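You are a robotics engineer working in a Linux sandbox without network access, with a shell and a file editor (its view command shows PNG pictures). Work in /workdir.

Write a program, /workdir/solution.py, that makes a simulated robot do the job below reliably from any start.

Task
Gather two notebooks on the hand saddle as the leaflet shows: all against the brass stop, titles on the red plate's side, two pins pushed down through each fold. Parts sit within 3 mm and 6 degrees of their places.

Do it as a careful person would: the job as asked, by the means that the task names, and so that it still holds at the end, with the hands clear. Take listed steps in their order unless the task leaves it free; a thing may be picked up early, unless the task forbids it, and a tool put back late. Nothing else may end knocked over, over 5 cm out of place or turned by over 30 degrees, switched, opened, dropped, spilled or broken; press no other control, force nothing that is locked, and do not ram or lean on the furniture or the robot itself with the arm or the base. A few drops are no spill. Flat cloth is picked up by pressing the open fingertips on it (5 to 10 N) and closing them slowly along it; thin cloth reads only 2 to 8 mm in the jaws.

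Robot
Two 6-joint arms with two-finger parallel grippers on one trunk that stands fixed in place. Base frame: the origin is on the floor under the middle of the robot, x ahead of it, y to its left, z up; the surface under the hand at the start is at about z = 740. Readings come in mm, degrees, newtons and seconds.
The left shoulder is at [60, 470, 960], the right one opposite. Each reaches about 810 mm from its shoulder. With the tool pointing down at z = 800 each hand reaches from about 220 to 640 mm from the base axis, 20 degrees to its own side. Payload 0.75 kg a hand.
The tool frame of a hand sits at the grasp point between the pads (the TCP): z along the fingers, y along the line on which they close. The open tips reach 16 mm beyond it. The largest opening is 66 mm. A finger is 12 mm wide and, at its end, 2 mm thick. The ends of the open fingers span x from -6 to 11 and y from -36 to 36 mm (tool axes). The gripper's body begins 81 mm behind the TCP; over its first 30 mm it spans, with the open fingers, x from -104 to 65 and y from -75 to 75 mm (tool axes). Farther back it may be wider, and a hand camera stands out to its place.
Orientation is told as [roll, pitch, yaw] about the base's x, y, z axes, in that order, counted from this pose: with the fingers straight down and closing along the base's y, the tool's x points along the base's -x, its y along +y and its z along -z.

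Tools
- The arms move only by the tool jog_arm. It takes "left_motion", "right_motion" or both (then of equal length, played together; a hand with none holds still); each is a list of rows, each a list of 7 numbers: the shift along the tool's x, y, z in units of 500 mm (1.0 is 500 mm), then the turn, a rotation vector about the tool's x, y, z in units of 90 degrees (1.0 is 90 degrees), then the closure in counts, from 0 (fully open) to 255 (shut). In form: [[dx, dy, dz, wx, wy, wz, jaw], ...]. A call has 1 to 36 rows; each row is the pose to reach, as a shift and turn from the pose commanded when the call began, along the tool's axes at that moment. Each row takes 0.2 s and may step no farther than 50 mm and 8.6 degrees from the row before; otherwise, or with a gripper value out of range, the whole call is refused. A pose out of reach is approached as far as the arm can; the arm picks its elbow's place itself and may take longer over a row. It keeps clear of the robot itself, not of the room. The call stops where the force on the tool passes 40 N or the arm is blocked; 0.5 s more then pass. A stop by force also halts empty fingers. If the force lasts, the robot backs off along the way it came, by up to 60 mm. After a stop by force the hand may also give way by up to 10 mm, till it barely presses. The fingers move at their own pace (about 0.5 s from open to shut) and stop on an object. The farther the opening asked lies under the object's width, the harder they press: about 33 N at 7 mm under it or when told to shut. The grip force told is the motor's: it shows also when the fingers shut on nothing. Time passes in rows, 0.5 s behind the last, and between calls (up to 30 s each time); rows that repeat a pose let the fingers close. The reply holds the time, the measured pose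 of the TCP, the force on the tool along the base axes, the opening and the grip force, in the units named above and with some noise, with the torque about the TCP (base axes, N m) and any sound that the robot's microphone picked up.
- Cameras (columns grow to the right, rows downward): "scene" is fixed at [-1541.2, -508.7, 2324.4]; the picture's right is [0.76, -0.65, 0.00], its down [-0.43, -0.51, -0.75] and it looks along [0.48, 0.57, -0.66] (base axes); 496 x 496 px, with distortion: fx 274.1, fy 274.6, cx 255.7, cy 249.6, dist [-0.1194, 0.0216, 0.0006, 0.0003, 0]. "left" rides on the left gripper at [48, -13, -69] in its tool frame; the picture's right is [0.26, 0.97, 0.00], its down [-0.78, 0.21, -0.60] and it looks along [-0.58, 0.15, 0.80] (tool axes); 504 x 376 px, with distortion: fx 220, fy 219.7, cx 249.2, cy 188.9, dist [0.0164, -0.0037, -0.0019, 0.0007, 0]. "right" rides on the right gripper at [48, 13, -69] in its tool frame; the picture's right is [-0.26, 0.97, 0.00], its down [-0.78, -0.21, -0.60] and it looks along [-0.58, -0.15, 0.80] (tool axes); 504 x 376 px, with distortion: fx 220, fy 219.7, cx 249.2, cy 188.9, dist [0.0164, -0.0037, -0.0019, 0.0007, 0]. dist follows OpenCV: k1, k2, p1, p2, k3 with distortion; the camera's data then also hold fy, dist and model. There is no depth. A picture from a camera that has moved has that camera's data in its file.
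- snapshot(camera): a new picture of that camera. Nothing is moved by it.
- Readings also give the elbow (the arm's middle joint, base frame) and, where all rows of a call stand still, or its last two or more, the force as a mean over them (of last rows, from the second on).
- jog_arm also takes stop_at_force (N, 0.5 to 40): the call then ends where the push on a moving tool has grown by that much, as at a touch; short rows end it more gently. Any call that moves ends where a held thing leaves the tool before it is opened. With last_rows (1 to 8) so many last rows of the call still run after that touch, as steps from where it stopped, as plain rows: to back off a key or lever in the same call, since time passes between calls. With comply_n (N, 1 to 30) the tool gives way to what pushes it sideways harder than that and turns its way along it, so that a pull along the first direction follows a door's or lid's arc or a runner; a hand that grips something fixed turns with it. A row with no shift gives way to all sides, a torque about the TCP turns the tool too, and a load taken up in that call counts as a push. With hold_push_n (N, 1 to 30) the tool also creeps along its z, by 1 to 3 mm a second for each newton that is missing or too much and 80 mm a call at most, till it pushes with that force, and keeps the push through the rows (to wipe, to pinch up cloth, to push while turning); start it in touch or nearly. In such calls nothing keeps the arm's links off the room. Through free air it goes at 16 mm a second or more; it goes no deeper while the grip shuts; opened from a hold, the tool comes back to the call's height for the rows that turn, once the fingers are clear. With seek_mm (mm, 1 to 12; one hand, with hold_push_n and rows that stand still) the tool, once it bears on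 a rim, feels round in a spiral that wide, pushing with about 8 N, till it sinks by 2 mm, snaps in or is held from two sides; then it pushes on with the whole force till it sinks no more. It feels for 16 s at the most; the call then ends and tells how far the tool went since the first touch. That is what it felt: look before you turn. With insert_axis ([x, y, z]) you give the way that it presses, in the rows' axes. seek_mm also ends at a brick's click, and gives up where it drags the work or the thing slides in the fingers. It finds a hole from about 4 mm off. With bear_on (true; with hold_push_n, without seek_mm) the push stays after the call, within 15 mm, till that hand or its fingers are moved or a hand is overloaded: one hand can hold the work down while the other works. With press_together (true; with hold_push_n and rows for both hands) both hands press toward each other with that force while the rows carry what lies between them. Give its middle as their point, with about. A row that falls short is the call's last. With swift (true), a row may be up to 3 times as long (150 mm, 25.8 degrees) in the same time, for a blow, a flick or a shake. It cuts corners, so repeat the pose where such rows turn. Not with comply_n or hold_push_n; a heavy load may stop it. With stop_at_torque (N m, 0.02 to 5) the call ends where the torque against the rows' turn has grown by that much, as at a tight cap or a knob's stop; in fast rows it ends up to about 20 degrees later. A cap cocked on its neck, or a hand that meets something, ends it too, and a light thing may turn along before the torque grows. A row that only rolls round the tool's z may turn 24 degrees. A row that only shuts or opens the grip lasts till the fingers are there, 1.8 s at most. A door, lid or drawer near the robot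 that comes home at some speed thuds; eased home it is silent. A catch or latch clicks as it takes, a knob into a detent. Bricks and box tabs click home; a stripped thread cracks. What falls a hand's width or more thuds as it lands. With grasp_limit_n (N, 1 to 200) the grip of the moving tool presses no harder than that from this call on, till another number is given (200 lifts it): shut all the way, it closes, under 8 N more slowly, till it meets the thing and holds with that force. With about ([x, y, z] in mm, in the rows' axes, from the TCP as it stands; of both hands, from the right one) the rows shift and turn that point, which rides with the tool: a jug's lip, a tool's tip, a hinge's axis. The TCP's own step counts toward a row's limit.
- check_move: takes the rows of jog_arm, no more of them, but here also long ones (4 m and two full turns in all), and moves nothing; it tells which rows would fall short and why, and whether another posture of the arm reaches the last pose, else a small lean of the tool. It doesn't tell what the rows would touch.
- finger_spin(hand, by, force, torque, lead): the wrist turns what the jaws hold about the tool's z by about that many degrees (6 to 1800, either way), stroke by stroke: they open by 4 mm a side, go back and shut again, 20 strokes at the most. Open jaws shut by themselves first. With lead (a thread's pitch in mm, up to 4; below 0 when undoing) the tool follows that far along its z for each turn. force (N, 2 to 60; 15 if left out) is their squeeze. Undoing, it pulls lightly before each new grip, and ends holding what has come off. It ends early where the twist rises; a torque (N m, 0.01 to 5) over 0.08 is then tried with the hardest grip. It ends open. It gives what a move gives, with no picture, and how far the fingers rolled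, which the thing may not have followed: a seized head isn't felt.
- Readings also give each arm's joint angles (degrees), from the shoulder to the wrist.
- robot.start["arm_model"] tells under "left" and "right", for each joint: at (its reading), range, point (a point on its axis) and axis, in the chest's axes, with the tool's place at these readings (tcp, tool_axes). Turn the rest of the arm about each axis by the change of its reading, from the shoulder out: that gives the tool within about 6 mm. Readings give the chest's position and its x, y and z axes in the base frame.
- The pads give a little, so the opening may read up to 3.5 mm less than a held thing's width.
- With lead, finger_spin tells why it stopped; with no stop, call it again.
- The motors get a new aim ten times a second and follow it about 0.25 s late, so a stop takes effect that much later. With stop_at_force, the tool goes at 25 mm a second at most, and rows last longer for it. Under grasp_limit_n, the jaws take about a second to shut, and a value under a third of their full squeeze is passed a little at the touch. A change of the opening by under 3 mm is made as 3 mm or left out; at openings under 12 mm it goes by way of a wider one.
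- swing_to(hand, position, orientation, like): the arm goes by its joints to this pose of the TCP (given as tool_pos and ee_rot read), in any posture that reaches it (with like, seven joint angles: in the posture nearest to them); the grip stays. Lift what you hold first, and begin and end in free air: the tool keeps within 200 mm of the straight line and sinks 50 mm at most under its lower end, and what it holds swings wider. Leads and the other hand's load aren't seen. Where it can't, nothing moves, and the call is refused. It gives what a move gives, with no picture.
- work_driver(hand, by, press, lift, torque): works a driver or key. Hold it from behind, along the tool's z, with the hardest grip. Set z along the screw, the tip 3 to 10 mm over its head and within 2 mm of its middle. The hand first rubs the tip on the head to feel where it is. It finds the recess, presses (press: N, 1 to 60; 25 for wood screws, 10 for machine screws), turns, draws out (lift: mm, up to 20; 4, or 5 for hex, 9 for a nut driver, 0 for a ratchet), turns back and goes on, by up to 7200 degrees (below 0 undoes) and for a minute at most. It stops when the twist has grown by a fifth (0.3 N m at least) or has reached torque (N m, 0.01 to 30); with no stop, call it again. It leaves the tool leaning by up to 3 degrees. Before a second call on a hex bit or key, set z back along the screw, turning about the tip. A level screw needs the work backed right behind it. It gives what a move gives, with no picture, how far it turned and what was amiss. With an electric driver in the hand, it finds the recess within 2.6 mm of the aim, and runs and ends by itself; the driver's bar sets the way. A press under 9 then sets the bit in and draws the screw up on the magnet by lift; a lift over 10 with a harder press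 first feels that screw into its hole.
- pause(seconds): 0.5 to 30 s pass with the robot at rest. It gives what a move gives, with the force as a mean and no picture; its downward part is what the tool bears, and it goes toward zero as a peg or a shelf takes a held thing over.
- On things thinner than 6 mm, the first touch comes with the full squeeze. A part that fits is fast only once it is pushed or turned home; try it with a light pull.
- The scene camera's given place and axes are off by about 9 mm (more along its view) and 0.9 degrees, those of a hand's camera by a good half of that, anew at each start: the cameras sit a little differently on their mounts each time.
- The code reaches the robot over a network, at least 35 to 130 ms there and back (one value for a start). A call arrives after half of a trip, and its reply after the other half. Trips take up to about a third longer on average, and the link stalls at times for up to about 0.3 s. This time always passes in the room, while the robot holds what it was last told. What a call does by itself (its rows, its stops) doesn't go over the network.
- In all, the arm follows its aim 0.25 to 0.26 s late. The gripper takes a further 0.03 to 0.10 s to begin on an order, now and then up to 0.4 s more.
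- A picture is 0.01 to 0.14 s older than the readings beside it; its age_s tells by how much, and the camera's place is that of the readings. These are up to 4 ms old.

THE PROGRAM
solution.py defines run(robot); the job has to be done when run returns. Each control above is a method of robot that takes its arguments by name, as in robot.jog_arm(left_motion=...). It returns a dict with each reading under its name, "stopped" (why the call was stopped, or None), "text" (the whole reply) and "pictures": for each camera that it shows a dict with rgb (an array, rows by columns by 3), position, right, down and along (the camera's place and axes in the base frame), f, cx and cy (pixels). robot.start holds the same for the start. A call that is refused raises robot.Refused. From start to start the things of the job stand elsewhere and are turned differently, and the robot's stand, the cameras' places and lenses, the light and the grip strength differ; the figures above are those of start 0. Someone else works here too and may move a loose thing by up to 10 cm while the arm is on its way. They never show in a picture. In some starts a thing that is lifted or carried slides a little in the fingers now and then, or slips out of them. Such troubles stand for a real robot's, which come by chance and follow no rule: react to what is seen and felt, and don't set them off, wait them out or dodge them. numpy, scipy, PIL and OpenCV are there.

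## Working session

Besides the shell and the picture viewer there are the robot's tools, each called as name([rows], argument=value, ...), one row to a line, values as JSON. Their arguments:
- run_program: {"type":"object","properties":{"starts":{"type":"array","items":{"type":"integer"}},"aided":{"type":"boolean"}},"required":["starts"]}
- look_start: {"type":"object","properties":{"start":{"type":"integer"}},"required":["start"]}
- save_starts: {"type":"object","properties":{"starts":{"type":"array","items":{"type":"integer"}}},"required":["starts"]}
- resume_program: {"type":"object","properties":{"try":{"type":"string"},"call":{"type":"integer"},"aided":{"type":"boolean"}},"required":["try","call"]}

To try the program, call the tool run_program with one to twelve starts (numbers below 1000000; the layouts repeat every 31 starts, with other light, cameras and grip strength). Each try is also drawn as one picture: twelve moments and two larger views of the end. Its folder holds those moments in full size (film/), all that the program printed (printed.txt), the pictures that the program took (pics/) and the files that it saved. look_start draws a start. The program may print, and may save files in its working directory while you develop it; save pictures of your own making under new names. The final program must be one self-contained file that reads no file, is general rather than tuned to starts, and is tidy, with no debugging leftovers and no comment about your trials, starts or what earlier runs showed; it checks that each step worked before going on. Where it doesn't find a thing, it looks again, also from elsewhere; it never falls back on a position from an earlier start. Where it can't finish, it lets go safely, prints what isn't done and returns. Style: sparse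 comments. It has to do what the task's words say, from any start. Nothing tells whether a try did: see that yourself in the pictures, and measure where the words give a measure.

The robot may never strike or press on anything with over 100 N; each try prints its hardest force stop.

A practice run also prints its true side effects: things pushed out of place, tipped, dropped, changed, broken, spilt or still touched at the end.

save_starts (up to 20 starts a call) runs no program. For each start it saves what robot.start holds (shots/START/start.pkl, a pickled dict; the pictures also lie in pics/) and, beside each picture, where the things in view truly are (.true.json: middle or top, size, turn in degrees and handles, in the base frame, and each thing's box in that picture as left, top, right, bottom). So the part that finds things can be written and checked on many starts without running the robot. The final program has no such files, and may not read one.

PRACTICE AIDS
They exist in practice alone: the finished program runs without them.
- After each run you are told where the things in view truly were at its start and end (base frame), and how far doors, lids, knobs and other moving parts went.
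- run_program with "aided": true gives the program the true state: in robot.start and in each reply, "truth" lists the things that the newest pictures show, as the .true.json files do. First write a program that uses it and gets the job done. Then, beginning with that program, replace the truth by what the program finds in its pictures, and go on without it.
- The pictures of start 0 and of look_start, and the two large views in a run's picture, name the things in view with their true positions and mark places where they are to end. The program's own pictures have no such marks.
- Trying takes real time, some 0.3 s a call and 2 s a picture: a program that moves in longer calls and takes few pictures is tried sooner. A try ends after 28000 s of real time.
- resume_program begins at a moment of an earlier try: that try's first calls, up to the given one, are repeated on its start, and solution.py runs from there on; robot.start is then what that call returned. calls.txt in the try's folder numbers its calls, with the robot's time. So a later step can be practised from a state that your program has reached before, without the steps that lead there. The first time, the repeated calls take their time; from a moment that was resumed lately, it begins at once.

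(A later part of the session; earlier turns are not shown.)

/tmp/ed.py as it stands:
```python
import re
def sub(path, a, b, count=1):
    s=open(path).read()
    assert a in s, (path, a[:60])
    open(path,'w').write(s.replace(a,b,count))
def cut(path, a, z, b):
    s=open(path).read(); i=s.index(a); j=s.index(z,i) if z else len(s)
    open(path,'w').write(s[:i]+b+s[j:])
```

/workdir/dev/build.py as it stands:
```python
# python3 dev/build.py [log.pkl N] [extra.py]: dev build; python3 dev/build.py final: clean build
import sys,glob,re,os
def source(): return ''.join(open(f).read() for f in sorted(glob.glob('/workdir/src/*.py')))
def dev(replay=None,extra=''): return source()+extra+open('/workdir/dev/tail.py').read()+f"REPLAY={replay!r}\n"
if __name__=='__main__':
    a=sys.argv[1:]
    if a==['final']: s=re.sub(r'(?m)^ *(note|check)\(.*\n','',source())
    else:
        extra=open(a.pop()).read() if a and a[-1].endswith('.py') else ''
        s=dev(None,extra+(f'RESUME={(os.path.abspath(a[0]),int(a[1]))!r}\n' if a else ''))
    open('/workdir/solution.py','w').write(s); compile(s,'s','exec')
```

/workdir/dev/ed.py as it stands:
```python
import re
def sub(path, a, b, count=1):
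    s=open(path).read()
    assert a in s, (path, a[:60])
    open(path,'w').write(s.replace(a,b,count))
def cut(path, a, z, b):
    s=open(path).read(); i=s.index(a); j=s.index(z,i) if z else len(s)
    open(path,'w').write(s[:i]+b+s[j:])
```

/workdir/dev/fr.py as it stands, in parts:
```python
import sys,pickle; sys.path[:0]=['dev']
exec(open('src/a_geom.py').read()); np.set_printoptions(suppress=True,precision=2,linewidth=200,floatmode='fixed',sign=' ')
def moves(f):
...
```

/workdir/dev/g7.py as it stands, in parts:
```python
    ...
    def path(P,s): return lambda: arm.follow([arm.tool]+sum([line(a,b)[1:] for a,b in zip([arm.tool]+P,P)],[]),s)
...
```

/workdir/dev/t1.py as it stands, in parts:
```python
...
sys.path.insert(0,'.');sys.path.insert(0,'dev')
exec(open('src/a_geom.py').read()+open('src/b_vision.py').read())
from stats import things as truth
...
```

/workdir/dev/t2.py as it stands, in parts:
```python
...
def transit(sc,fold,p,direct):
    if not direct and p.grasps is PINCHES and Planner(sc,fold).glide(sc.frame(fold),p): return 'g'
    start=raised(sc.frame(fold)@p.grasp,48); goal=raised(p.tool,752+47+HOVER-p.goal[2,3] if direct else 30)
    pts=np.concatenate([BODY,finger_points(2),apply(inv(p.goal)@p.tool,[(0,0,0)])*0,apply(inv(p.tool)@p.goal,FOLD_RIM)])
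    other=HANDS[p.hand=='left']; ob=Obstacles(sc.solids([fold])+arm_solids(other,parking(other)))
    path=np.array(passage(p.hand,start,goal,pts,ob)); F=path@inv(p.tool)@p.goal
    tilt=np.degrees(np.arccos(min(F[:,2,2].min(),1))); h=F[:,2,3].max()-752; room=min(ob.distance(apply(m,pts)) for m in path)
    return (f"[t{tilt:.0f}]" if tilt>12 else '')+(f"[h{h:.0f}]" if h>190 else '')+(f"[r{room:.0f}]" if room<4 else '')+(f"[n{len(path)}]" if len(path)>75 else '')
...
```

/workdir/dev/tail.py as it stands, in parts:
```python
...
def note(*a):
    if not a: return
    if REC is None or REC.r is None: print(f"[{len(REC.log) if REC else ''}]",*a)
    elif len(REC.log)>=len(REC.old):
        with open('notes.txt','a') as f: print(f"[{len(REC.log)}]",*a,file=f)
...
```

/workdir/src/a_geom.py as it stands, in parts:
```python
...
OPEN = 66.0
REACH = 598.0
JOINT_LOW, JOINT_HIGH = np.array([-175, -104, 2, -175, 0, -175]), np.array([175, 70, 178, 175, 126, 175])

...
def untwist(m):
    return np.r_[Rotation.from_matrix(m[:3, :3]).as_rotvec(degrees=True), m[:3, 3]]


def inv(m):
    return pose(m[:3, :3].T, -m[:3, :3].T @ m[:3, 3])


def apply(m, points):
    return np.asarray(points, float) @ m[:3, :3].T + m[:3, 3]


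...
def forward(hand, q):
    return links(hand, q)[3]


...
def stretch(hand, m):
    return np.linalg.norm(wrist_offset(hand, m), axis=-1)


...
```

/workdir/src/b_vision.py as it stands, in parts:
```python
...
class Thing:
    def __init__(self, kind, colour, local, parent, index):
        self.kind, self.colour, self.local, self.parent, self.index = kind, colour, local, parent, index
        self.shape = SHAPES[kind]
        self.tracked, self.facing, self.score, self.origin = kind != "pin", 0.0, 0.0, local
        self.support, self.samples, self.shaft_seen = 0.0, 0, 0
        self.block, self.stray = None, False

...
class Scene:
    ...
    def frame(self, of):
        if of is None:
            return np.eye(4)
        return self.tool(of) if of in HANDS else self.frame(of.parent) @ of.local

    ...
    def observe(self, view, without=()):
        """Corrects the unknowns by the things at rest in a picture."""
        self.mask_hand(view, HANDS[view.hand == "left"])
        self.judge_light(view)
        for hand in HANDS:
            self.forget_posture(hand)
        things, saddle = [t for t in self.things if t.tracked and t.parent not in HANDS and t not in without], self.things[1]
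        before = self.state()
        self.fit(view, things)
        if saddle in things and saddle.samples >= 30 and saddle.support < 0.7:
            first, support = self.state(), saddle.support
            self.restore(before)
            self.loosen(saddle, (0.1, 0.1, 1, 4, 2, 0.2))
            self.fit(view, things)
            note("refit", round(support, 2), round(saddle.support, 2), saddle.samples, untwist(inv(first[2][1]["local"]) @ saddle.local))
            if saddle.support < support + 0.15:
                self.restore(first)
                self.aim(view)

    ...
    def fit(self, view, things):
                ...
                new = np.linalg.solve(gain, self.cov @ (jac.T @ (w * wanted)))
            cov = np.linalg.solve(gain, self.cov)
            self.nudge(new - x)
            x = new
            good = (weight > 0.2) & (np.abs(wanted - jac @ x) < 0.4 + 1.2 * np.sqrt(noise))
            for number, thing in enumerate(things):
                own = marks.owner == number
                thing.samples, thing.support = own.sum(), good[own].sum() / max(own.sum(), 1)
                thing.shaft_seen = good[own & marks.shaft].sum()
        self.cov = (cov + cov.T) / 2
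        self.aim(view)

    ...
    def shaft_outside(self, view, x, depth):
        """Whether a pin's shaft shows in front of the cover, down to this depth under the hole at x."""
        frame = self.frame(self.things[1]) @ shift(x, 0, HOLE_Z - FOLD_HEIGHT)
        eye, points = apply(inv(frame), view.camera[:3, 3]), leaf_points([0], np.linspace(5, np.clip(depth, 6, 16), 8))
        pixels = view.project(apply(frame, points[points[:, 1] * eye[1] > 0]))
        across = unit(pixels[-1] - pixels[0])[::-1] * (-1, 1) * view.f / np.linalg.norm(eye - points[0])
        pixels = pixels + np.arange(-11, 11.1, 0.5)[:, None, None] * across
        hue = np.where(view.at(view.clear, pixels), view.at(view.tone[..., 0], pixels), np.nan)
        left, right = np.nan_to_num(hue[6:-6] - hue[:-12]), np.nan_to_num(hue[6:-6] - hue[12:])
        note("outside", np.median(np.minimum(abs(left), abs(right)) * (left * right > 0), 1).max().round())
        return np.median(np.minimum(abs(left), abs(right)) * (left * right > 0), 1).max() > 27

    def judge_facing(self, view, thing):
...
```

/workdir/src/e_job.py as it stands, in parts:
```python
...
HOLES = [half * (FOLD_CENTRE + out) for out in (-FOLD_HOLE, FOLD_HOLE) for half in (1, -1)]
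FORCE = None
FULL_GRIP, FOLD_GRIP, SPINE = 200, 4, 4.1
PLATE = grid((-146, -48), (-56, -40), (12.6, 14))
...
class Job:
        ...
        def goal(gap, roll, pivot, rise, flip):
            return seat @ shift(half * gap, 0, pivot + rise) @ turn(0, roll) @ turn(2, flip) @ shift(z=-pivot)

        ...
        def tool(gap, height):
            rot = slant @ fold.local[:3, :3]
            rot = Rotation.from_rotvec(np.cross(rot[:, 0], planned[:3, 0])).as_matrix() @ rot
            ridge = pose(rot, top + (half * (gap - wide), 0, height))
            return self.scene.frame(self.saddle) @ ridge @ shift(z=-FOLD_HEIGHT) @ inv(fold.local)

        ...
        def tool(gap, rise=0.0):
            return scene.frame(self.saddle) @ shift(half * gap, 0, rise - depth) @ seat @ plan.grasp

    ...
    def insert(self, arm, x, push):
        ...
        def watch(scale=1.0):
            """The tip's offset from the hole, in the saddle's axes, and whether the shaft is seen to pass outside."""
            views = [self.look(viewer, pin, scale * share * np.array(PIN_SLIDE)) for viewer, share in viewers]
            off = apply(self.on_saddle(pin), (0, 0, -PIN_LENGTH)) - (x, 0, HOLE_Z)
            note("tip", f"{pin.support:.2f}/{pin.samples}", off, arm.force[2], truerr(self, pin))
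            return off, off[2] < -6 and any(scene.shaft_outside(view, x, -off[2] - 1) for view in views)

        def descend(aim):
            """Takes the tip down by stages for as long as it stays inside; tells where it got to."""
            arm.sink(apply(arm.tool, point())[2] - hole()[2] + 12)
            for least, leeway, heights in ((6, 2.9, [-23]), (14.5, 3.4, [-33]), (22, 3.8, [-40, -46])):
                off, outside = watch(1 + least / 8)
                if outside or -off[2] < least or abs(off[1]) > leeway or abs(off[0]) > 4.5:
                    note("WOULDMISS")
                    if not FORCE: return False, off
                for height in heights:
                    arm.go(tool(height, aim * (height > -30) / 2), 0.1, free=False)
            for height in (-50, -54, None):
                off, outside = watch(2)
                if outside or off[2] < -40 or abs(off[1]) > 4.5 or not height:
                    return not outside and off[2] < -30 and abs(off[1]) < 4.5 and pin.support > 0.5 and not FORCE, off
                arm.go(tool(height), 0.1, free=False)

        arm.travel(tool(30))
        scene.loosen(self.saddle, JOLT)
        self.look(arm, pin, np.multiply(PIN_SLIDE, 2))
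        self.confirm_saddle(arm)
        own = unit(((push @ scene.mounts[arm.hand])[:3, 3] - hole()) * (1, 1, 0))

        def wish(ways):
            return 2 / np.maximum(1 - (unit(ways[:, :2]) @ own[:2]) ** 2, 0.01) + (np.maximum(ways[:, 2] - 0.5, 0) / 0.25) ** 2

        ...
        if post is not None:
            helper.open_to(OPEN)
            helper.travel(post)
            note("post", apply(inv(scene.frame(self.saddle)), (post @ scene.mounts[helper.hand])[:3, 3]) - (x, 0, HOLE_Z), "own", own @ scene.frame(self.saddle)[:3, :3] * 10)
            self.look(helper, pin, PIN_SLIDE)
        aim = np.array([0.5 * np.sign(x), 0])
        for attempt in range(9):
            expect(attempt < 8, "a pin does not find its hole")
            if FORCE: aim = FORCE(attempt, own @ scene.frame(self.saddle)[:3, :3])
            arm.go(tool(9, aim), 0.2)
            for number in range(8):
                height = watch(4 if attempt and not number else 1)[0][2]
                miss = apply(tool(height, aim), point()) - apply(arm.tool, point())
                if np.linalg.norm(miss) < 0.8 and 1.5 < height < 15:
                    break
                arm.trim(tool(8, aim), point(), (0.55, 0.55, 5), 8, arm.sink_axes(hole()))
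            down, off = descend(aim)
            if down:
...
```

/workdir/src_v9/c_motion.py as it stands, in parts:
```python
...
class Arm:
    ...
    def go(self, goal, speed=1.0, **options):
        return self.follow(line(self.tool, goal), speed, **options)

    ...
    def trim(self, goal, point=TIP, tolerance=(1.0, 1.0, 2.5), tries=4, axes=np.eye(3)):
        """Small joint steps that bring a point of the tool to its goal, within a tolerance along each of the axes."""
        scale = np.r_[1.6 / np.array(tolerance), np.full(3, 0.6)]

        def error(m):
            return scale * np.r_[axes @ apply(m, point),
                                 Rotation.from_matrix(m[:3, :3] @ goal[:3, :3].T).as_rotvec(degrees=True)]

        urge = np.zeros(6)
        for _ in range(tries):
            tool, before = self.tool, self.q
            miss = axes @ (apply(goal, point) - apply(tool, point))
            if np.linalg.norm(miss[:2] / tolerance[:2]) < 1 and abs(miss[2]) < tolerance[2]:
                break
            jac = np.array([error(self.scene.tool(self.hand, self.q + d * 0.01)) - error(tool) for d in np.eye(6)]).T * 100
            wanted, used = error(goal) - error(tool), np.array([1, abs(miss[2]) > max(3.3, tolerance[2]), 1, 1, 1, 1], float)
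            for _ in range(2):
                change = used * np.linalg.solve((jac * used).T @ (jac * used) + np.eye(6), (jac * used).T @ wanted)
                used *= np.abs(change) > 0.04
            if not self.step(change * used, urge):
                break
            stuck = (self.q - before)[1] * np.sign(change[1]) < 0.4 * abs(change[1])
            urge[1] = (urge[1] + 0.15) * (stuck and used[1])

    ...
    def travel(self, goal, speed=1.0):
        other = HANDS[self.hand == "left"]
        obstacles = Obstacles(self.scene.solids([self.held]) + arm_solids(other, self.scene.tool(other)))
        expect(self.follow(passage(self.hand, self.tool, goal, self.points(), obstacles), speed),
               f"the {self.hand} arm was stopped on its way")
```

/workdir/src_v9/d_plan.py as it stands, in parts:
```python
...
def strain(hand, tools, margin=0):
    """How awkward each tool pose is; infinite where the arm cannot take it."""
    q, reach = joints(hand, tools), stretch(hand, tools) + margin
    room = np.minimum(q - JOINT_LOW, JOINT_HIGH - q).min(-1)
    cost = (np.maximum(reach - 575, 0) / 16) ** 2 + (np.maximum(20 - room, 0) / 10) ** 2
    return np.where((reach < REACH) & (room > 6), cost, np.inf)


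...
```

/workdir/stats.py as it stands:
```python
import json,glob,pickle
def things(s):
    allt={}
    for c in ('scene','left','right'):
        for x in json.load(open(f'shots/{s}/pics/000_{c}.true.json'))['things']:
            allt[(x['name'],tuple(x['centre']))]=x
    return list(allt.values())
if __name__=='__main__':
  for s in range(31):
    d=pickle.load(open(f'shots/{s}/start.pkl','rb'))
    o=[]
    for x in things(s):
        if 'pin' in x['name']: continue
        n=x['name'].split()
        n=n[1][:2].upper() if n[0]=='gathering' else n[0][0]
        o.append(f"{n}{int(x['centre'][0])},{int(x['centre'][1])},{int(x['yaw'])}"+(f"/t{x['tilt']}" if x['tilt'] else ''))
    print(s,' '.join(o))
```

```bash
cd /workdir && python3 - <<'E'
import sys; sys.path.insert(0,'dev')
from ed import *
cut('src/e_job.py','            for least, leeway, heights in','        arm.travel(tool(30))','''            for least, leeway, heights in ((6, 2.9, [-23]), (14.5, 3.4, [-32, -46])):
                off, outside = watch(least / 6)
                if outside or -off[2] < least or abs(off[1]) > leeway or abs(off[0]) > 4.5:
                    return False, off
                for height in heights:
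                    arm.go(tool(height, aim * (height > -30) / 2), 0.1, free=False)
            for height in (-50, -54, None):
                off, outside = watch(2)
                astray = outside or abs(off[1]) > 4.5 or pin.support < 0.5
                if astray or off[2] < -40 or not height:
                    return not astray and off[2] < -30, off
                arm.go(tool(height), 0.1, free=False)

''')
sub('src/e_job.py','''            if FORCE: aim = FORCE(attempt, own @ scene.frame(self.saddle)[:3, :3])
''','')
sub('src/e_job.py','FORCE = None\n','')
sub('src/b_vision.py','''        note("outside", np.median(np.minimum(abs(left), abs(right)) * (left * right > 0), 1).max().round())
        return np.median(np.minimum(abs(left), abs(right)) * (left * right > 0), 1).max() > 27
''','''        streak = np.median(np.minimum(abs(left), abs(right)) * (left * right > 0), 1).max()
        note("outside", streak.round()) if streak > 17 else 0
        return streak > 27
''')
sub('src/b_vision.py','''                thing.shaft_seen = good[own & marks.shaft].sum()
''','')
sub('src/b_vision.py','self.support, self.samples, self.shaft_seen = 0.0, 0, 0','self.support, self.samples = 0.0, 0')
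sub('src/b_vision.py','''saddle.samples, untwist(inv(first[2][1]["local"]) @ saddle.local))''','''saddle.samples, untwist(inv(first[2][1]["local"]) @ saddle.local)[2:5]) if saddle.support > support + 0.15 else 0''')
E
grep -n shaft_seen src/*.py; dev/n.sh 040_start32 158 530 140 | grep -v -E "odd" | head -120; cat /tmp/q5.py
```

```text
[158] plan yellow section 1 left 13.1 False SPINE along-20 across12 off5 cam-1 [0 0.1 -5.3 265.4 -87.9 -0.7]
[160] pick yellow sup0.98/44 S0.00/0 est[247.8 -142.1 36.9] rpy[11.2 0.3 -35.3] true[248 -141 36] y-35 t11
[162] pick yellow sup0.98/51 S0.00/0 est[247.9 -142.3 37] rpy[11.1 0.4 -35.3] true[248 -141 36] y-35 t11
[164] pick yellow sup0.98/59 S0.00/0 est[248.1 -142.2 37] rpy[11 0.3 -35.3] true[248 -141 36] y-35 t11
[169] pinch 0 1.3:2.9
[171] pick yellow sup0.98/48 S0.00/0 est[247.4 -143.4 36.9] rpy[11 0.2 -35.1] true[246.7 -141.7 36] y-35 t11
[176] pinch -0.2 4.5:2.9
[178] pick yellow sup0.98/46 S0.00/0 est[243.8 -147.9 36.4] rpy[10.9 0.1 -35.4] true[243.3 -147 36] y-35 t11
[183] pinch -0.2 9.7:0.0
[185] pick yellow sup0.98/48 S0.00/0 est[243.6 -148.4 36.6] rpy[11 0 -35.4] true[243.3 -147 36] y-35 t11
[190] pinch -0.2 11.2:0.0
[192] pick yellow sup0.98/50 S0.00/0 est[243.6 -148.3 36.8] rpy[10.9 0 -35.3] true[243.3 -147 36] y-35 t11
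[197] pinch -0.2 8.9:0.3
[199] pick yellow sup0.98/46 S0.00/0 est[243.1 -148.7 36.9] rpy[11 0.1 -35.4] true[243.3 -147 36] y-35 t11
[204] pinch -0.2 6.5:0.0
[206] pick yellow sup0.98/48 S0.00/0 est[242.9 -149 37.2] rpy[11 0.1 -35.3] true[243.3 -147 36] y-35 t11
[211] pinch -0.2 -2.0:5.8
[213] pick yellow sup0.98/50 S0.00/0 est[242.5 -149.6 37] rpy[11 0 -35.1] true[243 -147.9 36] y-35 t11
[218] pinch 0.1 -10.6:12.5
[220] pick yellow sup0.98/50 S0.00/0 est[242 -150.2 36.9] rpy[11.1 0.1 -35.5] true[241.8 -148.6 36] y-35 t11
[221] pinch 0.6 3.3:4.1
[222] lifted 3.5
[222] glide True
[223] STOPPED stopped in row 6 (left hand): the held thing left the tool; the commanded pose is now the measured one
[224] TROUBLE the yellow section was stopped on its way
[247] survey [8.3, 8.7, 6.1] [1.1, 1.7, 1.6, 1.2, 1.5, 1.7, 1.6, 1.2, 1.5, 0.0, 0.0, 0.0, 0]
[265] survey [8.3, 11.8, 9.1] [1.2, 1.7, 1.6, 1.5, 1.6, 1.7, 1.7, 1.6, 1.5, 1.5, 1.5, 0.0, 0]
[283] survey [8.3, 18.3, 13.5] [1.2, 1.7, 1.6, 1.6, 1.6, 1.7, 1.7, 1.7, 1.5, 1.6, 1.6, 1.5, 1.5]
[283] plan yellow section 1 left 13.4 False SPINE along20 across12 off-5 cam+1 [0.1 0 -15.5 261.9 -90.1 -1.2]
[285] pick yellow sup1.00/35 S0.71/70 est[244.6 -144.8 36.3] rpy[11.2 -0.4 -30.5] true[245.3 -143.4 36] y-30 t11
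[287] pick yellow sup0.98/46 S0.62/84 est[244.2 -144.9 36.3] rpy[11.2 -0.1 -30.7] true[245.3 -143.4 36] y-30 t11
[289] pick yellow sup1.00/54 S0.59/82 est[244.5 -144.8 36.1] rpy[11 0 -30.7] true[245.3 -143.4 36] y-30 t11
[292] pinch 0.6 0.6:2.6
[294] pick yellow sup0.98/50 S0.60/67 est[245.1 -143.9 36.3] rpy[11 -0.1 -31.1] true[245.5 -142.4 36] y-31 t11
[299] pinch -0.6 0.3:3.5
[301] pick yellow sup1.00/51 S0.57/67 est[246.5 -142.8 36.3] rpy[10.8 0.1 -31.1] true[247 -140.7 36] y-31 t11
[306] pinch -0.6 0.7:3.2
[308] pick yellow sup1.00/48 S0.60/67 est[247.7 -141.4 36.5] rpy[10.9 -0.1 -31.8] true[248.2 -140 36] y-32 t11
[313] pinch -0.6 -2.2:5.5
[315] pick yellow sup1.00/51 S0.54/63 est[248.9 -139.9 36.7] rpy[10.8 -0.1 -31.5] true[248.7 -138.1 36] y-31 t11
[318] pinch -0.4 0.6:2.6
[320] pick yellow sup1.00/50 S0.56/63 est[248.9 -139.9 36.6] rpy[10.9 -0.2 -31.7] true[248.7 -138.1 36] y-31 t11
[324] pinch -1 -2.1:4.9
[326] pick yellow sup1.00/48 S0.59/64 est[249.8 -139.2 36.6] rpy[10.8 0 -31.9] true[249 -137.1 36] y-32 t11
[331] STOPPED stopped in row 4 (left hand): the held thing left the tool; the commanded pose is now the measured one
[332] pinch -1 5.0:0.0
[334] pick yellow sup1.00/48 S0.60/63 est[250.4 -138.5 36.7] rpy[10.8 0.1 -32.8] true[250.2 -136.4 36] y-33 t11
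[339] STOPPED stopped in row 7 (left hand): the held thing left the tool; the commanded pose is now the measured one
[340] pinch -1 3.2:0.0
[342] pick yellow sup1.00/45 S0.60/60 est[253.6 -130.3 35.9] rpy[11.1 -0.2 -30.6] true[254.2 -129.2 36] y-30 t11
[345] pinch -1 -1.0:4.9
[346] STOPPED stopped in row 5 (left hand): the held thing left the tool; the commanded pose is now the measured one
[347] lifted 0.0
[349] pick yellow sup1.00/46 S0.61/56 est[255.6 -127.5 35.8] rpy[11.1 -0.2 -28.1] true[256 -126.6 36] y-28 t11
[354] pinch -1 -1.7:5.5
[356] pick yellow sup0.98/50 S0.65/63 est[255.6 -127.4 35.7] rpy[11 -0.1 -28] true[256 -126.6 36] y-28 t11
[360] pinch -0.3 4.0:0.0
[362] pick yellow sup0.98/49 S0.68/63 est[255.9 -126.8 35.7] rpy[11.1 -0 -27.5] true[256.2 -125.6 36] y-27 t11
[367] pinch -0.3 1.1:2.9
[369] pick yellow sup0.98/49 S0.64/64 est[256.2 -126.3 35.5] rpy[11.1 -0 -27.1] true[257.4 -124.9 36] y-27 t11
[374] pinch -0.4 3.7:1.4
[376] pick yellow sup0.90/48 S0.64/66 est[257.4 -124.5 36.1] rpy[11.5 -0.2 -25.6] true[259.2 -122.2 36] y-24 t11
[381] pinch -0.4 0.7:3.2
[383] pick yellow sup0.98/50 S0.64/67 est[257.6 -124.4 35.8] rpy[11.2 -0 -25.3] true[258 -123 36] y-25 t11
[388] pinch -0.5 1.3:2.9
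[390] pick yellow sup0.98/50 S0.66/67 est[258.2 -124.3 35.8] rpy[11.1 0.1 -25.1] true[258.9 -123.2 36] y-25 t11
[395] pinch -0.5 1.2:2.9
[397] pick yellow sup0.96/49 S0.63/67 est[258.3 -123.7 35.7] rpy[11.1 0.1 -24.6] true[259.2 -122.2 36] y-24 t11
[402] pinch -0.5 -0.7:4.9
[404] pick yellow sup0.98/50 S0.60/65 est[258.5 -123.3 35.7] rpy[11.1 0.1 -24.2] true[259.2 -122.2 36] y-24 t11
[405] pinch 0 0.1:4.3
[406] STOPPED stopped in row 6 (left hand): the held thing left the tool; the commanded pose is now the measured one
[407] lifted 0.0
[409] pick yellow sup0.98/45 S0.62/68 est[259.3 -121.6 35.8] rpy[11.2 -0.1 -22.9] true[259.7 -120.3 36] y-22 t11
[414] pinch 0 1.7:2.9
[416] pick yellow sup1.00/48 S0.65/65 est[259.3 -121.8 35.7] rpy[11.1 -0.2 -22.9] true[260.7 -120.6 36] y-23 t11
[418] pinch 0 -1.1:4.9
[420] pick yellow sup1.00/50 S0.68/65 est[259.6 -121.6 35.6] rpy[11.1 -0.1 -22.8] true[260.7 -120.6 36] y-23 t11
[421] pinch -0 0.5:3.5
[422] STOPPED stopped in row 6 (left hand): the held thing left the tool; the commanded pose is now the measured one
[423] lifted 0.0
[425] pick yellow sup1.00/48 S0.67/66 est[258 -125.7 35.4] rpy[11.2 -0.4 -24.6] true[258.4 -125.1 36] y-24 t11
[429] pinch -0 1.2:3.2
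[431] pick yellow sup0.96/48 S0.61/64 est[258.5 -125.7 35.5] rpy[11 -0.2 -24.9] true[258.7 -124.2 36] y-25 t11
[436] pinch -0 1.5:2.9
[438] pick yellow sup0.96/47 S0.63/67 est[259.4 -124.5 35.7] rpy[11 0 -25] true[258.9 -123.2 36] y-25 t11
[443] pinch -0.1 1.1:2.9
[445] pick yellow sup0.96/49 S0.66/67 est[259.5 -123.9 35.6] rpy[11.1 -0.1 -24.7] true[259.2 -122.2 36] y-24 t11
[450] pinch -0.4 0.4:3.5
[451] STOPPED stopped in row 5 (left hand): the held thing left the tool; the commanded pose is now the measured one
[452] lifted 0.0
[454] pick yellow sup0.98/46 S0.65/66 est[260.2 -122.6 35.9] rpy[11.2 -0.1 -23.5] true[260.7 -120.6 36] y-23 t11
[459] pinch -0.4 -0.1:3.5
[461] pick yellow sup0.98/50 S0.61/67 est[260.6 -121.3 35.8] rpy[11.1 -0.1 -22.4] true[260.9 -119.6 36] y-22 t11
[465] pinch -0.7 0.4:4.1
[466] STOPPED stopped in row 6 (left hand): the held thing left the tool; the commanded pose is now the measured one
[467] lifted 0.0
[468] TROUBLE the yellow section does not stay in the fingers
[489] survey [8.3, 18.8, 14.8] [1.1, 1.7, 1.6, 1.2, 1.6, 1.6, 1.6, 1.2, 1.5, 0.0, 0.0, 0.0, 0]
[507] survey [8.3, 21.9, 17.8] [1.2, 1.7, 1.6, 1.5, 1.6, 1.7, 1.7, 1.6, 1.5, 1.5, 1.5, 0.0, 0]
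[525] survey [8.3, 28.3, 22.2] [1.2, 1.7, 1.6, 1.6, 1.6, 1.7, 1.7, 1.7, 1.5, 1.6, 1.6, 1.5, 1.5]
[525] plan yellow section 1 left 2.9 True LEAF along32 across20 off65 cam-1 [8 0 0 106 3.5 64.2]
[527] pick yellow sup0.96/52 S0.00/0 est[260.5 -122.5 36] rpy[11 0.1 -20.5] true[260.4 -121.5 36] y-20 t11
[529] pick yellow sup0.97/63 S0.00/0 est[258.9 -122.4 35.8] rpy[11.5 -0.6 -20.8] true[260.4 -121.5 36] y-20 t11
import sys,pickle; sys.path[:0]=['.','dev']
import build; exec(build.dev())
L=pickle.load(open(sys.argv[1],'rb'))['log']; hand=sys.argv[2]; np.set_printoptions(precision=2)
prev=None
for k in range(int(sys.argv[3]),int(sys.argv[4])):
    n,kw,r=L[k]
    if n=='snapshot' or isinstance(r,str): print(k+1,n); continue
    m=read_pose(r,hand); q=joints(hand,m); rows=kw.get(hand+'_motion')
    print(k+1,n[:3],len(rows) if rows else '',(np.array(rows[0][:3])*500).round(1) if rows and len(rows)==4 else '',q-prev if prev is not None else q,m[:3,3].round(1),round(float(stretch(hand,m))),r[hand+'_opening'],(r['stopped'] or '')[:10]); prev=q
```

```bash
cd /workdir && cat /tmp/q6.py; python3 /tmp/q5.py runs/040_start32/log.pkl left 162 222 | grep -v snapshot | sed -E 's/\[ +/[/g; s/ +/ /g'
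```

```text
import sys,pickle; sys.path[:0]=['.','dev']
import build; exec(build.dev())
L=pickle.load(open(sys.argv[1],'rb'))['log']; hand=sys.argv[2]; np.set_printoptions(precision=2); cmd=None
for k,(n,kw,r) in enumerate(L[:int(sys.argv[4])]):
    if n=='snapshot' or isinstance(r,str): continue
    if n=='swing_to' and kw['hand']==hand: cmd=pose(Rotation.from_euler('xyz',kw['orientation'],degrees=True).as_matrix(),kw['position'])@DOWN; c0=cmd
    if n=='jog_arm' and hand+'_motion' in kw:
        row=np.array(kw[hand+'_motion'][-1]); first=np.array(kw[hand+'_motion'][0]); c0=cmd@twist(np.r_[first[3:6]*90,first[:3]*500]); cmd=cmd@twist(np.r_[row[3:6]*90,row[:3]*500])
    if k>=int(sys.argv[3]): print(k+1,len(kw.get(hand+'_motion',[])),'read',np.array(r[hand+'_joint angles'])[[1,2,3,5]],'ik',joints(hand,read_pose(r,hand))[[1,2,4]],'first',joints(hand,c0)[[1,2,4]],'cmd',joints(hand,cmd)[[1,2,4]],r[hand+'_wrist_force'][2],r['time'])
163 jog 6 [24.45 59.24 35.61 -17.42 84.68 93.69] [621.40 280.20 846.30] 592 36.0 
165 jog 4 [1.70 3.10 10.80] [0.03 0.05 -0.10 -0.07 0.46 0.02] [620.20 280.70 846.40] 592 36.0 
166 jog 4 [-1.40 0.30 1.70] [-0.12 -0.04 -0.96 0.09 0.47 -0.22] [622.30 280.80 851.70] 593 36.0 
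167 jog 4 [3.60 2.50 12.40] [0.03 1.41 -1.52 0.06 0.95 -0.20] [621.70 280.60 845.10] 595 36.0 
168 jog 4 [-0.20 0.80 1.10] [-0.01 -0.01 0.01 0.01 0.19 -0.01] [621.10 281.00 845.10] 595 36.0 
169 jog 7 [-0.03 -0.05 0.06 0.19 -0.24 -0.42] [621.60 280.40 845.10] 595 2.9 
170 jog 3 [0.01 0.16 -1.71 0.00 1.23 0.03] [623.00 279.70 852.40] 596 15.9 
172 jog 4 [4.90 0.70 12.10] [-0.02 1.83 -2.21 0.05 1.24 -0.51] [622.90 279.80 845.00] 598 15.9 
173 jog 4 [-0.40 -0.30 1.10] [0.01 -0.13 -0.32 -0.01 0.19 0.07] [623.50 279.40 848.00] 599 15.9 
174 jog 4 [3.10 2.30 12.60] [-0.03 0.38 -0.42 0.01 0.22 -0.04] [623.50 279.70 846.20] 599 15.9 
175 jog 4 [-0.20 0.10 1.80] [0.01 0.11 -0.69 -0.01 0.39 -0.07] [624.20 279.30 848.70] 600 15.9 
176 jog 7 [-0.00 -0.15 0.39 -0.00 -0.26 -0.03] [624.10 279.40 848.20] 599 2.9 
177 jog 3 [-0.00 0.06 -0.13 0.00 0.07 -0.03] [624.20 279.40 848.30] 599 15.9 
179 jog 4 [4.30 -5.60 9.00] [-0.01 2.34 -2.91 -0.01 0.25 -0.46] [628.10 277.80 839.20] 601 15.9 
180 jog 4 [-4.30 -1.90 -11.20] [0.02 -0.34 0.48 -0.30 -0.12 0.06] [628.00 278.70 840.50] 601 15.9 
181 jog 4 [0.90 -0.20 -2.60] [0.16 -0.05 0.68 -0.09 -0.36 0.34] [626.70 277.80 837.50] 601 15.9 
182 jog 4 [-4.70 -2.10 -12.70] [0.02 -0.52 -1.88 -0.36 0.99 -0.14] [630.60 277.10 853.20] 602 15.9 
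183 jog 7 [-0.02 0.33 -0.74 0.19 0.30 -0.04] [631.00 276.40 853.40] 602 0.0 
184 jog 3 [-0.02 0.48 -1.02 0.00 0.71 -0.18] [630.90 276.60 853.70] 603 15.9 
186 jog 4 [3.50 1.50 13.00] [0.01 1.95 -0.48 -0.03 0.30 -0.22] [627.80 278.00 835.90] 603 15.9 
187 jog 4 [-4.60 -2.30 -13.40] [0.01 -1.23 1.23 -0.03 -0.84 0.20] [629.20 277.40 842.30] 602 15.9 
188 jog 4 [-1.10 0.30 -1.10] [0.01 0.22 0.73 -0.08 -0.36 0.11] [627.80 278.20 836.30] 602 15.9 
189 jog 4 [-4.70 -2.10 -12.80] [-0.02 -0.99 0.99 -0.01 -0.41 -0.02] [628.10 278.40 841.40] 601 15.9 
190 jog 7 [0.00 -0.33 -1.90 -0.05 1.17 -0.20] [630.60 277.40 854.80] 603 0.0 
191 jog 3 [0.02 0.54 1.52 -0.06 -1.07 0.27] [628.60 278.30 841.30] 602 16.2 
193 jog 4 [0.80 0.30 -2.20] [-0.02 -0.42 -1.84 0.05 1.30 -0.24] [630.60 277.40 855.30] 603 16.2 
194 jog 4 [3.90 2.70 12.70] [0.03 1.80 -0.21 -0.14 -0.02 -0.15] [628.10 278.70 837.70] 603 16.2 
195 jog 4 [-4.10 -2.30 -12.70] [-0.00 -0.44 -0.07 -0.01 0.15 0.03] [628.70 278.50 842.70] 603 16.2 
196 jog 4 [-0.60 0.00 -1.70] [0.00 0.12 -0.68 -0.01 0.33 -0.17] [629.40 278.20 845.00] 603 16.2 
197 jog 7 [0.02 -1.06 0.61 -0.03 -0.31 0.35] [630.50 277.60 852.90] 603 0.3 
198 jog 3 [-0.01 0.49 -1.25 0.09 0.71 -0.24] [630.80 277.20 854.20] 604 16.2 
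200 jog 4 [6.70 1.20 12.20] [-0.00 0.36 -3.49 0.11 1.64 -0.76] [634.10 275.20 868.60] 605 16.2 
201 jog 4 [3.30 3.30 15.60] [-0.05 0.33 1.50 0.06 -0.75 0.23] [632.20 276.50 857.20] 604 16.2 
202 jog 4 [5.20 2.90 15.80] [0.02 0.94 -0.83 -0.09 0.38 -0.05] [631.70 276.80 851.80] 605 16.2 
203 jog 4 [4.10 2.20 13.10] [-0.03 -0.88 -2.23 0.09 1.10 -0.48] [635.20 275.10 872.60] 605 16.2 
204 jog 7 [0.04 0.61 3.05 -0.18 -1.69 0.76] [631.90 276.90 850.40] 604 0.0 
205 jog 3 [-0.00 -0.12 0.23 0.10 -0.14 -0.05] [631.80 276.60 850.30] 604 15.9 
207 jog 4 [5.90 2.70 13.00] [0.02 1.57 -8.28 -0.04 3.46 -1.17] [638.60 273.10 877.20] 606 15.9 
208 jog 4 [2.50 5.20 13.60] [-0.18 0.43 0.00 0.13 1.21 -0.11] [634.70 276.30 872.30] 606 15.9 
209 jog 4 [5.40 2.60 15.40] [0.01 -2.25 8.61 0.21 -4.44 1.38] [630.70 277.70 850.80] 604 15.9 
210 jog 4 [6.40 2.90 15.30] [0.07 0.17 1.04 -0.08 -0.86 0.33] [630.10 277.50 843.70] 604 15.7 
211 jog 7 [-0.03 0.07 0.21 0.01 -0.16 -0.23] [630.00 277.90 841.90] 604 5.8 
212 jog 3 [0.00 0.00 -0.03 -0.00 0.02 -0.01] [630.00 277.90 842.00] 604 15.7 
214 jog 4 [0.80 -0.50 -1.90] [0.05 0.35 0.22 -0.28 -0.12 0.21] [629.30 278.70 837.50] 604 15.7 
215 jog 4 [-2.60 -3.10 -13.50] [0.03 -0.99 1.90 -0.10 -1.09 0.22] [629.10 278.80 838.00] 603 15.7 
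216 jog 4 [-1.70 -4.10 -12.70] [0.01 -0.43 0.66 -0.02 -0.65 0.27] [630.00 278.30 839.10] 602 15.7 
217 jog 4 [-2.10 -2.40 -13.40] [0.03 0.02 1.44 -0.08 -0.77 0.48] [628.00 279.10 831.50] 601 15.7 
218 jog 7 [0.03 -0.27 0.24 -0.01 -0.19 -0.07] [628.30 278.60 833.10] 601 12.5 
219 jog 3 [-0.00 -0.26 -1.68 0.17 1.13 -0.32] [630.10 277.20 844.40] 602 16.5 
221 jog 7 [0.06 -0.82 1.12 -0.11 -0.73 -0.04] [630.50 276.70 847.20] 602 4.1 
222 jog 6 [-0.03 -1.76 1.03 0.09 0.38 -0.25] [629.20 277.30 860.00] 601 3.5 
```

```bash
cd /workdir && cat dev/pl.sh dev/g9.py | head -70; ls dev/*.py -t | head -8
```

```text
#!/bin/bash
cd /workdir; A=(); B=(); i=0; L=("$@"); [ $# = 0 ] && L=($(seq 0 30))
for s in "${L[@]}"; do if ((i++%2)); then B+=($s); else A+=($s); fi; done
OMP_NUM_THREADS=1 python3 dev/t2.py ${A[@]} > /tmp/a.txt & OMP_NUM_THREADS=1 python3 dev/t2.py ${B[@]} > /tmp/b.txt; wait; sort -n /tmp/a.txt /tmp/b.txt | sed -E 's/ [a-z][LR][0-4](\(r8\))?( |$)/ .\2/g; s/ [a-z][LR][0-4](\(r8\))?( |$)/ .\2/g'

def work(self):
    self.arms["right"].swing(parking("right")); self.survey(); scene=self.scene
    for k,(x,y,h) in enumerate(DROPS):
      try:
        seats=[scene.frame(self.saddle)@shift(a,0,PIN_SEAT_Z) for a in HOLES]
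        pins=[t for t in self.loose('red') if t.score]; strays=[t for t in pins if t.stray][:1]
        for pin in strays: self.inspect(pin)
        j=min(range(4),key=lambda j:plan_pin(scene,strays,seats[j])[0]) if strays else k%4
        cost,hand,pin,lean,take,push=plan_pin(scene,strays or pins,seats[j]); note('plan',bool(strays),hand,cost,lean)
        if not hand: self.pins.append(strays[0]); continue
        arm,self.pin_lean=self.take_over(hand),lean; self.pick_pin(arm,pin,take)
        arm.travel(raised(pose(pos=scene.frame(self.saddle)[:3,:3]@(x,y,0))@push,h)); self.look(arm,pin,np.multiply(PIN_SLIDE,2)); check('over',self,pin)
        arm.grip(30); arm.held=None; scene.put(pin,scene.frame(pin),np.ones(6))
      except Trouble as e: note('T',e)
      self.free_hands(); self.survey(); REC.snapshot(camera='scene')
      note('pins',[(t.stray,t.local[:3,3].round().tolist()) for t in self.loose('red') if t.stray],[(x['centre'],x['tilt']) for x in REC.truth if 'pin' in x['name'] and x['tilt']>10])
    raise EndOfLog
Job.work=work
DROPS=[(0,1,50),(0,-1,50),(0,-90,80),(0,2,70),(0,-3,45)]
dev/states.py
dev/build.py
dev/tail.py
dev/dump.py
dev/rp.py
dev/top.py
dev/t2.py
dev/x1.py
```

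```bash
cd /workdir && cat dev/t2.py; python3 - <<'E'
import sys; sys.path.insert(0,'dev')
from ed import *
sub('src/d_plan.py','cost = (np.maximum(reach - 575, 0) / 16) ** 2 + (np.maximum(20 - room, 0) / 10) ** 2','''cost = (np.maximum(reach - 575, 0) / 16) ** 2 + (np.maximum(reach - STEADY_REACH, 0) / 3) ** 2
    cost += (np.maximum(20 - room, 0) / 10) ** 2''')
sub('src/a_geom.py','REACH = 598.0\n','REACH, STEADY_REACH = 598.0, 587.0  # from shoulder to wrist; a straighter arm wanders\n')
cut('src/c_motion.py','        scale = np.r_[1.6 / np.array(tolerance), np.full(3, 0.6)]','            for _ in range(2):\n                change','''        scale = np.r_[1.6 / np.array(tolerance), np.full(3, 0.6), 0.4]

        def error(q):
            m = self.scene.tool(self.hand, q)
            return scale * np.r_[axes @ (apply(m, point) - apply(goal, point)),
                                 Rotation.from_matrix(m[:3, :3] @ goal[:3, :3].T).as_rotvec(degrees=True),
                                 max(stretch(self.hand, forward(self.hand, q)) - STEADY_REACH - 2, 0)]

        urge = np.zeros(6)
        for _ in range(tries):
            before, wanted = self.q, -error(self.q)
            miss = wanted[:3] / scale[:3]
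            if np.linalg.norm(miss[:2] / tolerance[:2]) < 1 and abs(miss[2]) < tolerance[2]:
                break
            jac = np.array([error(self.q + d * 0.01) + wanted for d in np.eye(6)]).T * 100
            used = np.array([1, abs(miss[2]) > max(3.3, tolerance[2]), 1, 1, 1, 1], float)
''')
E
grep -n "def trim" -A32 src/c_motion.py
```

```text
# planner on true layouts
import sys,time; sys.path[:0]=['.','dev']
import build; exec(build.dev())
from stats import things as truth
def load(s):
    sc=Scene(STOCK); th=list(truth(s))
    for t in sc.things:
        x=[x for x in th if x['name'].endswith(t.kind) and (t.kind in('board','saddle') or t.colour in x['name'])]
        if not x: continue
        x=x[0]; th.remove(x)
        t.local=standing(*x['centre'][:2],x['yaw'],812 if t.kind=='pin' else 752)
        if t.kind=='pin': t.block=t.local
        if t.kind in FOLDS and x['tilt']>5:
            B=sc.things[0].local; c=shift(*x['centre'])@turn(2,x['yaw']); foot=grid((-70,70),(-32,32),[0])
            def err(m):
                p=apply(m,foot); on=(np.abs(apply(inv(B),p)[:,:2])<(420,160)).all(1); return np.abs(p[:,2]-np.where(on,752,740)).sum()
            t.local=min([c@turn(2,a)@turn(0,x['tilt'])@turn(2,-a)@shift(z=-43) for a in range(0,360,10)],key=err)
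    job=Job.__new__(Job); job.scene=sc; job.saddle=sc.things[1]; job.stacks={-1:[],1:[]}
    return sc,job
def note(*a): pass
def transit(sc,fold,p,direct):
    if not direct and p.grasps is PINCHES and Planner(sc,fold).glide(sc.frame(fold),p): return 'g'
    start=raised(sc.frame(fold)@p.grasp,48); goal=raised(p.tool,752+47+HOVER-p.goal[2,3] if direct else 30)
    pts=np.concatenate([BODY,finger_points(2),apply(inv(p.goal)@p.tool,[(0,0,0)])*0,apply(inv(p.tool)@p.goal,FOLD_RIM)])
    other=HANDS[p.hand=='left']; ob=Obstacles(sc.solids([fold])+arm_solids(other,parking(other)))
    path=np.array(passage(p.hand,start,goal,pts,ob)); F=path@inv(p.tool)@p.goal
    tilt=np.degrees(np.arccos(min(F[:,2,2].min(),1))); h=F[:,2,3].max()-752; room=min(ob.distance(apply(m,pts)) for m in path)
    return (f"[t{tilt:.0f}]" if tilt>12 else '')+(f"[h{h:.0f}]" if h>190 else '')+(f"[r{room:.0f}]" if room<4 else '')+(f"[n{len(path)}]" if len(path)>75 else '')
if __name__=='__main__':
  for s in map(int,sys.argv[1:]) if sys.argv[1:] else range(31):
    t0=time.time(); sc,job=load(s); o=[]; S=sc.frame(job.saddle)
    for layer,colours in enumerate(LAYERS):
        lh=1 if S[1,0]>0 else -1
        for half in (lh,-lh)[::1 if layer%2 else -1]:
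            folds=sorted([t for t in sc.things if t.colour==colours[half>0] and t.parent is None],key=lambda t:-t.local[1,3]*half*lh)
            if len(folds)==2 and job.effort(folds,half)>22: folds=min(folds,folds[::-1],key=lambda order:job.effort(order,half))
            fold=folds[0]; txt=fold.colour[0]
            for _ in range(4):
                p,direct=job.route(fold,half)
                if not p.hand: txt+='FAIL'; break
                txt+=f"{p.hand[0].upper()}{'' if p.grasps is LEAVES else '*'}{p.cost:.0f}"+transit(sc,fold,p,direct)
                if direct:
                    m=inv(S)@p.goal; gap=abs(m[0,3])-74; roll=np.degrees(np.arcsin(m[1,2]))
                    if abs(roll)>1: txt+=f"(r{abs(roll):.0f})"
                    if gap>10:
                        seat=S@shift(half*74,0,SEAT_HEIGHTS[layer]); q=Planner(sc,fold).carry(S@shift(half*gap)@inv(S)@seat,[(0,seat)],PUSHES,WORST); txt+=f"s{q.cost:.0f}" if q.cost>4 else ''
                    break
                txt+=f">{np.linalg.norm((p.goal-fold.local)[:3,3]):.0f}/{abs((heading(p.goal)-heading(fold.local)+180)%360-180):.0f}>"; fold.local=p.goal
            sc.put(fold,shift(half*74,0,SEAT_HEIGHTS[layer]),np.ones(6),job.saddle); o.append(txt); job.stacks[half].append(fold)
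    print(s,' '.join(o),f"{time.time()-t0:.0f}s",flush=True)
250:    def trim(self, goal, point=TIP, tolerance=(1.0, 1.0, 2.5), tries=4, axes=np.eye(3)):
251-        """Small joint steps that bring a point of the tool to its goal, within a tolerance along each of the axes."""
252-        scale = np.r_[1.6 / np.array(tolerance), np.full(3, 0.6), 0.4]
253-
254-        def error(q):
255-            m = self.scene.tool(self.hand, q)
256-            return scale * np.r_[axes @ (apply(m, point) - apply(goal, point)),
257-                                 Rotation.from_matrix(m[:3, :3] @ goal[:3, :3].T).as_rotvec(degrees=True),
258-                                 max(stretch(self.hand, forward(self.hand, q)) - STEADY_REACH - 2, 0)]
259-
260-        urge = np.zeros(6)
261-        for _ in range(tries):
262-            before, wanted = self.q, -error(self.q)
263-            miss = wanted[:3] / scale[:3]
264-            if np.linalg.norm(miss[:2] / tolerance[:2]) < 1 and abs(miss[2]) < tolerance[2]:
265-                break
266-            jac = np.array([error(self.q + d * 0.01) + wanted for d in np.eye(6)]).T * 100
267-            used = np.array([1, abs(miss[2]) > max(3.3, tolerance[2]), 1, 1, 1, 1], float)
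268-            for _ in range(2):
269-                change = used * np.linalg.solve((jac * used).T @ (jac * used) + np.eye(6), (jac * used).T @ wanted)
270-                used *= np.abs(change) > 0.04
271-            if not self.step(change * used, urge):
272-                break
273-            stuck = (self.q - before)[1] * np.sign(change[1]) < 0.4 * abs(change[1])
274-            urge[1] = (urge[1] + 0.15) * (stuck and used[1])
275-
276-    def sink_axes(self, place):
277-        """Rows of axes at a place; turning the shoulder alone moves a point there along the third."""
278-        out = unit(place - shoulder(self.hand))
279-        across = unit(np.cross((0, 0, 1), out))
280-        return np.array([out, across, np.cross(out, across)])
281-
282-    def sink(self, depth):
```

```bash
cd /workdir && python3 - <<'E'
import sys; sys.path.insert(0,'dev')
from ed import *
sub('dev/t2.py','''+transit(sc,fold,p,direct)
''','''+transit(sc,fold,p,direct)
                st=max(stretch(p.hand,sc.frame(fold)@p.grasp),stretch(p.hand,p.tool)); txt+=f"@{stretch(p.hand,sc.frame(fold)@p.grasp)-500:.0f}/{stretch(p.hand,p.tool)-500:.0f}" if st>588 else ''
''')
E
(timeout 1500 dev/pl.sh > /tmp/plans.txt 2>&1 &) ; sleep 570; cat /tmp/a.txt /tmp/b.txt | wc -l
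```

```text
28
```

```bash
sleep 120; cat /tmp/plans.txt; cat /tmp/a.txt /tmp/b.txt | wc -l
```

```text
0 wR*4g>24/45>R2 . . yR*7g>27/15>R4[n76] . . . . 31s
1 . . yL*22g@96/61>48/20>L2 yR*7g>40/88>R4 . . pR3>148/24>L3 tL*6g>43/45>R3[n81] 92s
2 . . . yR*4g>5/45>R2[n77] . . tL*4g>12/60>L1 . 30s
3 wR*7g>54/30>R1 . yL*6g>64/15>L2 yR*5g>17/30>R2 . . tL2>128/154>L1 . 37s
4 wR6 . yL5 yR*6g>48/75>R3 . . . . 32s
5 wR*18g>146/26>R14[t32](r32) . yL*11g@88/39>43/6>L2 yR*17g>17/60>R14[t32](r32) bR14[t32](r32) bL5 pR3>199/174>L2 tL16[n78]>319/76>R14[t32](r32) 117s
6 . . . yR5(r8) . . . . 3s
7 wR*5g>69/72>R1 . . yR*7g>32/22>R4 . . tL*4g>49/60>L1 pR1>24/15>R1 48s
8 wR*6g>70/65>R2 . . yR*5g>5/45>R3[n77] . . . pR2>77/62>R2 43s
9 wR*5g>43/75>R2 . yL*5g>49/45>L2(r8) yR*8g>5/90>R5 . . tL2>125/10>L2 . 43s
10 . . yL*6g>62/112>L2 yR*4g>17/21>R2[n77] . . . . 22s
11 . . yL*4g>0/45>L2 yR*6g>27/30>R3[n80] . . pR3>131/48>L3[n79] tL3[n86]>340/10>R1 52s
12 wR*4g>12/60>R1 wL*4g>17/30>L2 . yR*5g>27/30>R2[n76] . . . . 33s
13 wR*5g>27/75>R2 . . yR5(r8) . . pR3>141/24>L3 tL4[n103]>380/22>R1 25s
14 wR*26>29/116>R4(r8) . yL*12g>38/45>L2(r8) yR*7g>4/45>R4(r8) . . . . 59s
15 . . yL*5g>69/72>L2 yR*5g>17/60>R3(r8) . . tL*4g>12/75>L2 . 34s
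16 . . yL*7g>50/15>L3 yR*4g>0/15>R2 . . tL*4g>17/54>L1 pR2>54/45>R1 30s
17 . . yL*5g>81/86>L1 yR*5g>69/1>R2 . . . . 28s
18 wR9[t24](r24) . yL*5g>53/31>L2(r8) yR*11g>12/60>R9[t24](r24) bR9[t24](r24) . pR3>194/24>L2 tL11>394/32>R9[t24](r24) 67s
19 . . . yR*4g>43/75>R1 . . pR3>187/36>L2 tL3[n96]>338/58>R2 33s
20 wR*5g>27/75>R2 . yL*4g>38/15>L2 yR*8g>36/15>R5 . . . . 37s
21 wR5 . . yR*5g>17/30>R2[n82] . . . . 19s
22 wR*4g>43/30>R2 . . yR3[n78] . . tL2>84/119>L1 . 12s
23 wR6 . yL*4g>36/15>L2 yR*5g>5/45>R2 . . tL5>130/24>L1 . 29s
24 wR*5g>12/45>R2 . . yR*5g>48/60>R2 . . pR4>232/142>L4[n76](r8) tL*6g>36/60>R3[n90] 50s
25 . . yL*6g>107/48>L2(r8) yR5 . . . . 13s
26 wR*5g>12/75>R2(r8) . . yR5(r8) . . pR4>149/135>L3[n80] tL3>6/135>R2[n84] 25s
27 . . . yR*6g>38/75>R3 . . tL*4g>27/45>L1 . 30s
28 wR*4g>12/60>R1 . yL1[r-1] yR*10g>49/45>R*5g>27/0>R2 . . . . 41s
29 . . yL*5g>80/52>L1 yR*5g>0/45>R2 . . tL*4g>17/60>L1 . 24s
30 wR*4g>37/37>R2 . yL*5g>38/75>L1 yR*8g>24/60>R5 . . . pR1>12/15>R1 44s
31
```

```bash
cd /workdir && python3 dev/build.py && rm -rf src_v9 && cp -r src src_v9
```

```text
(no output)
```

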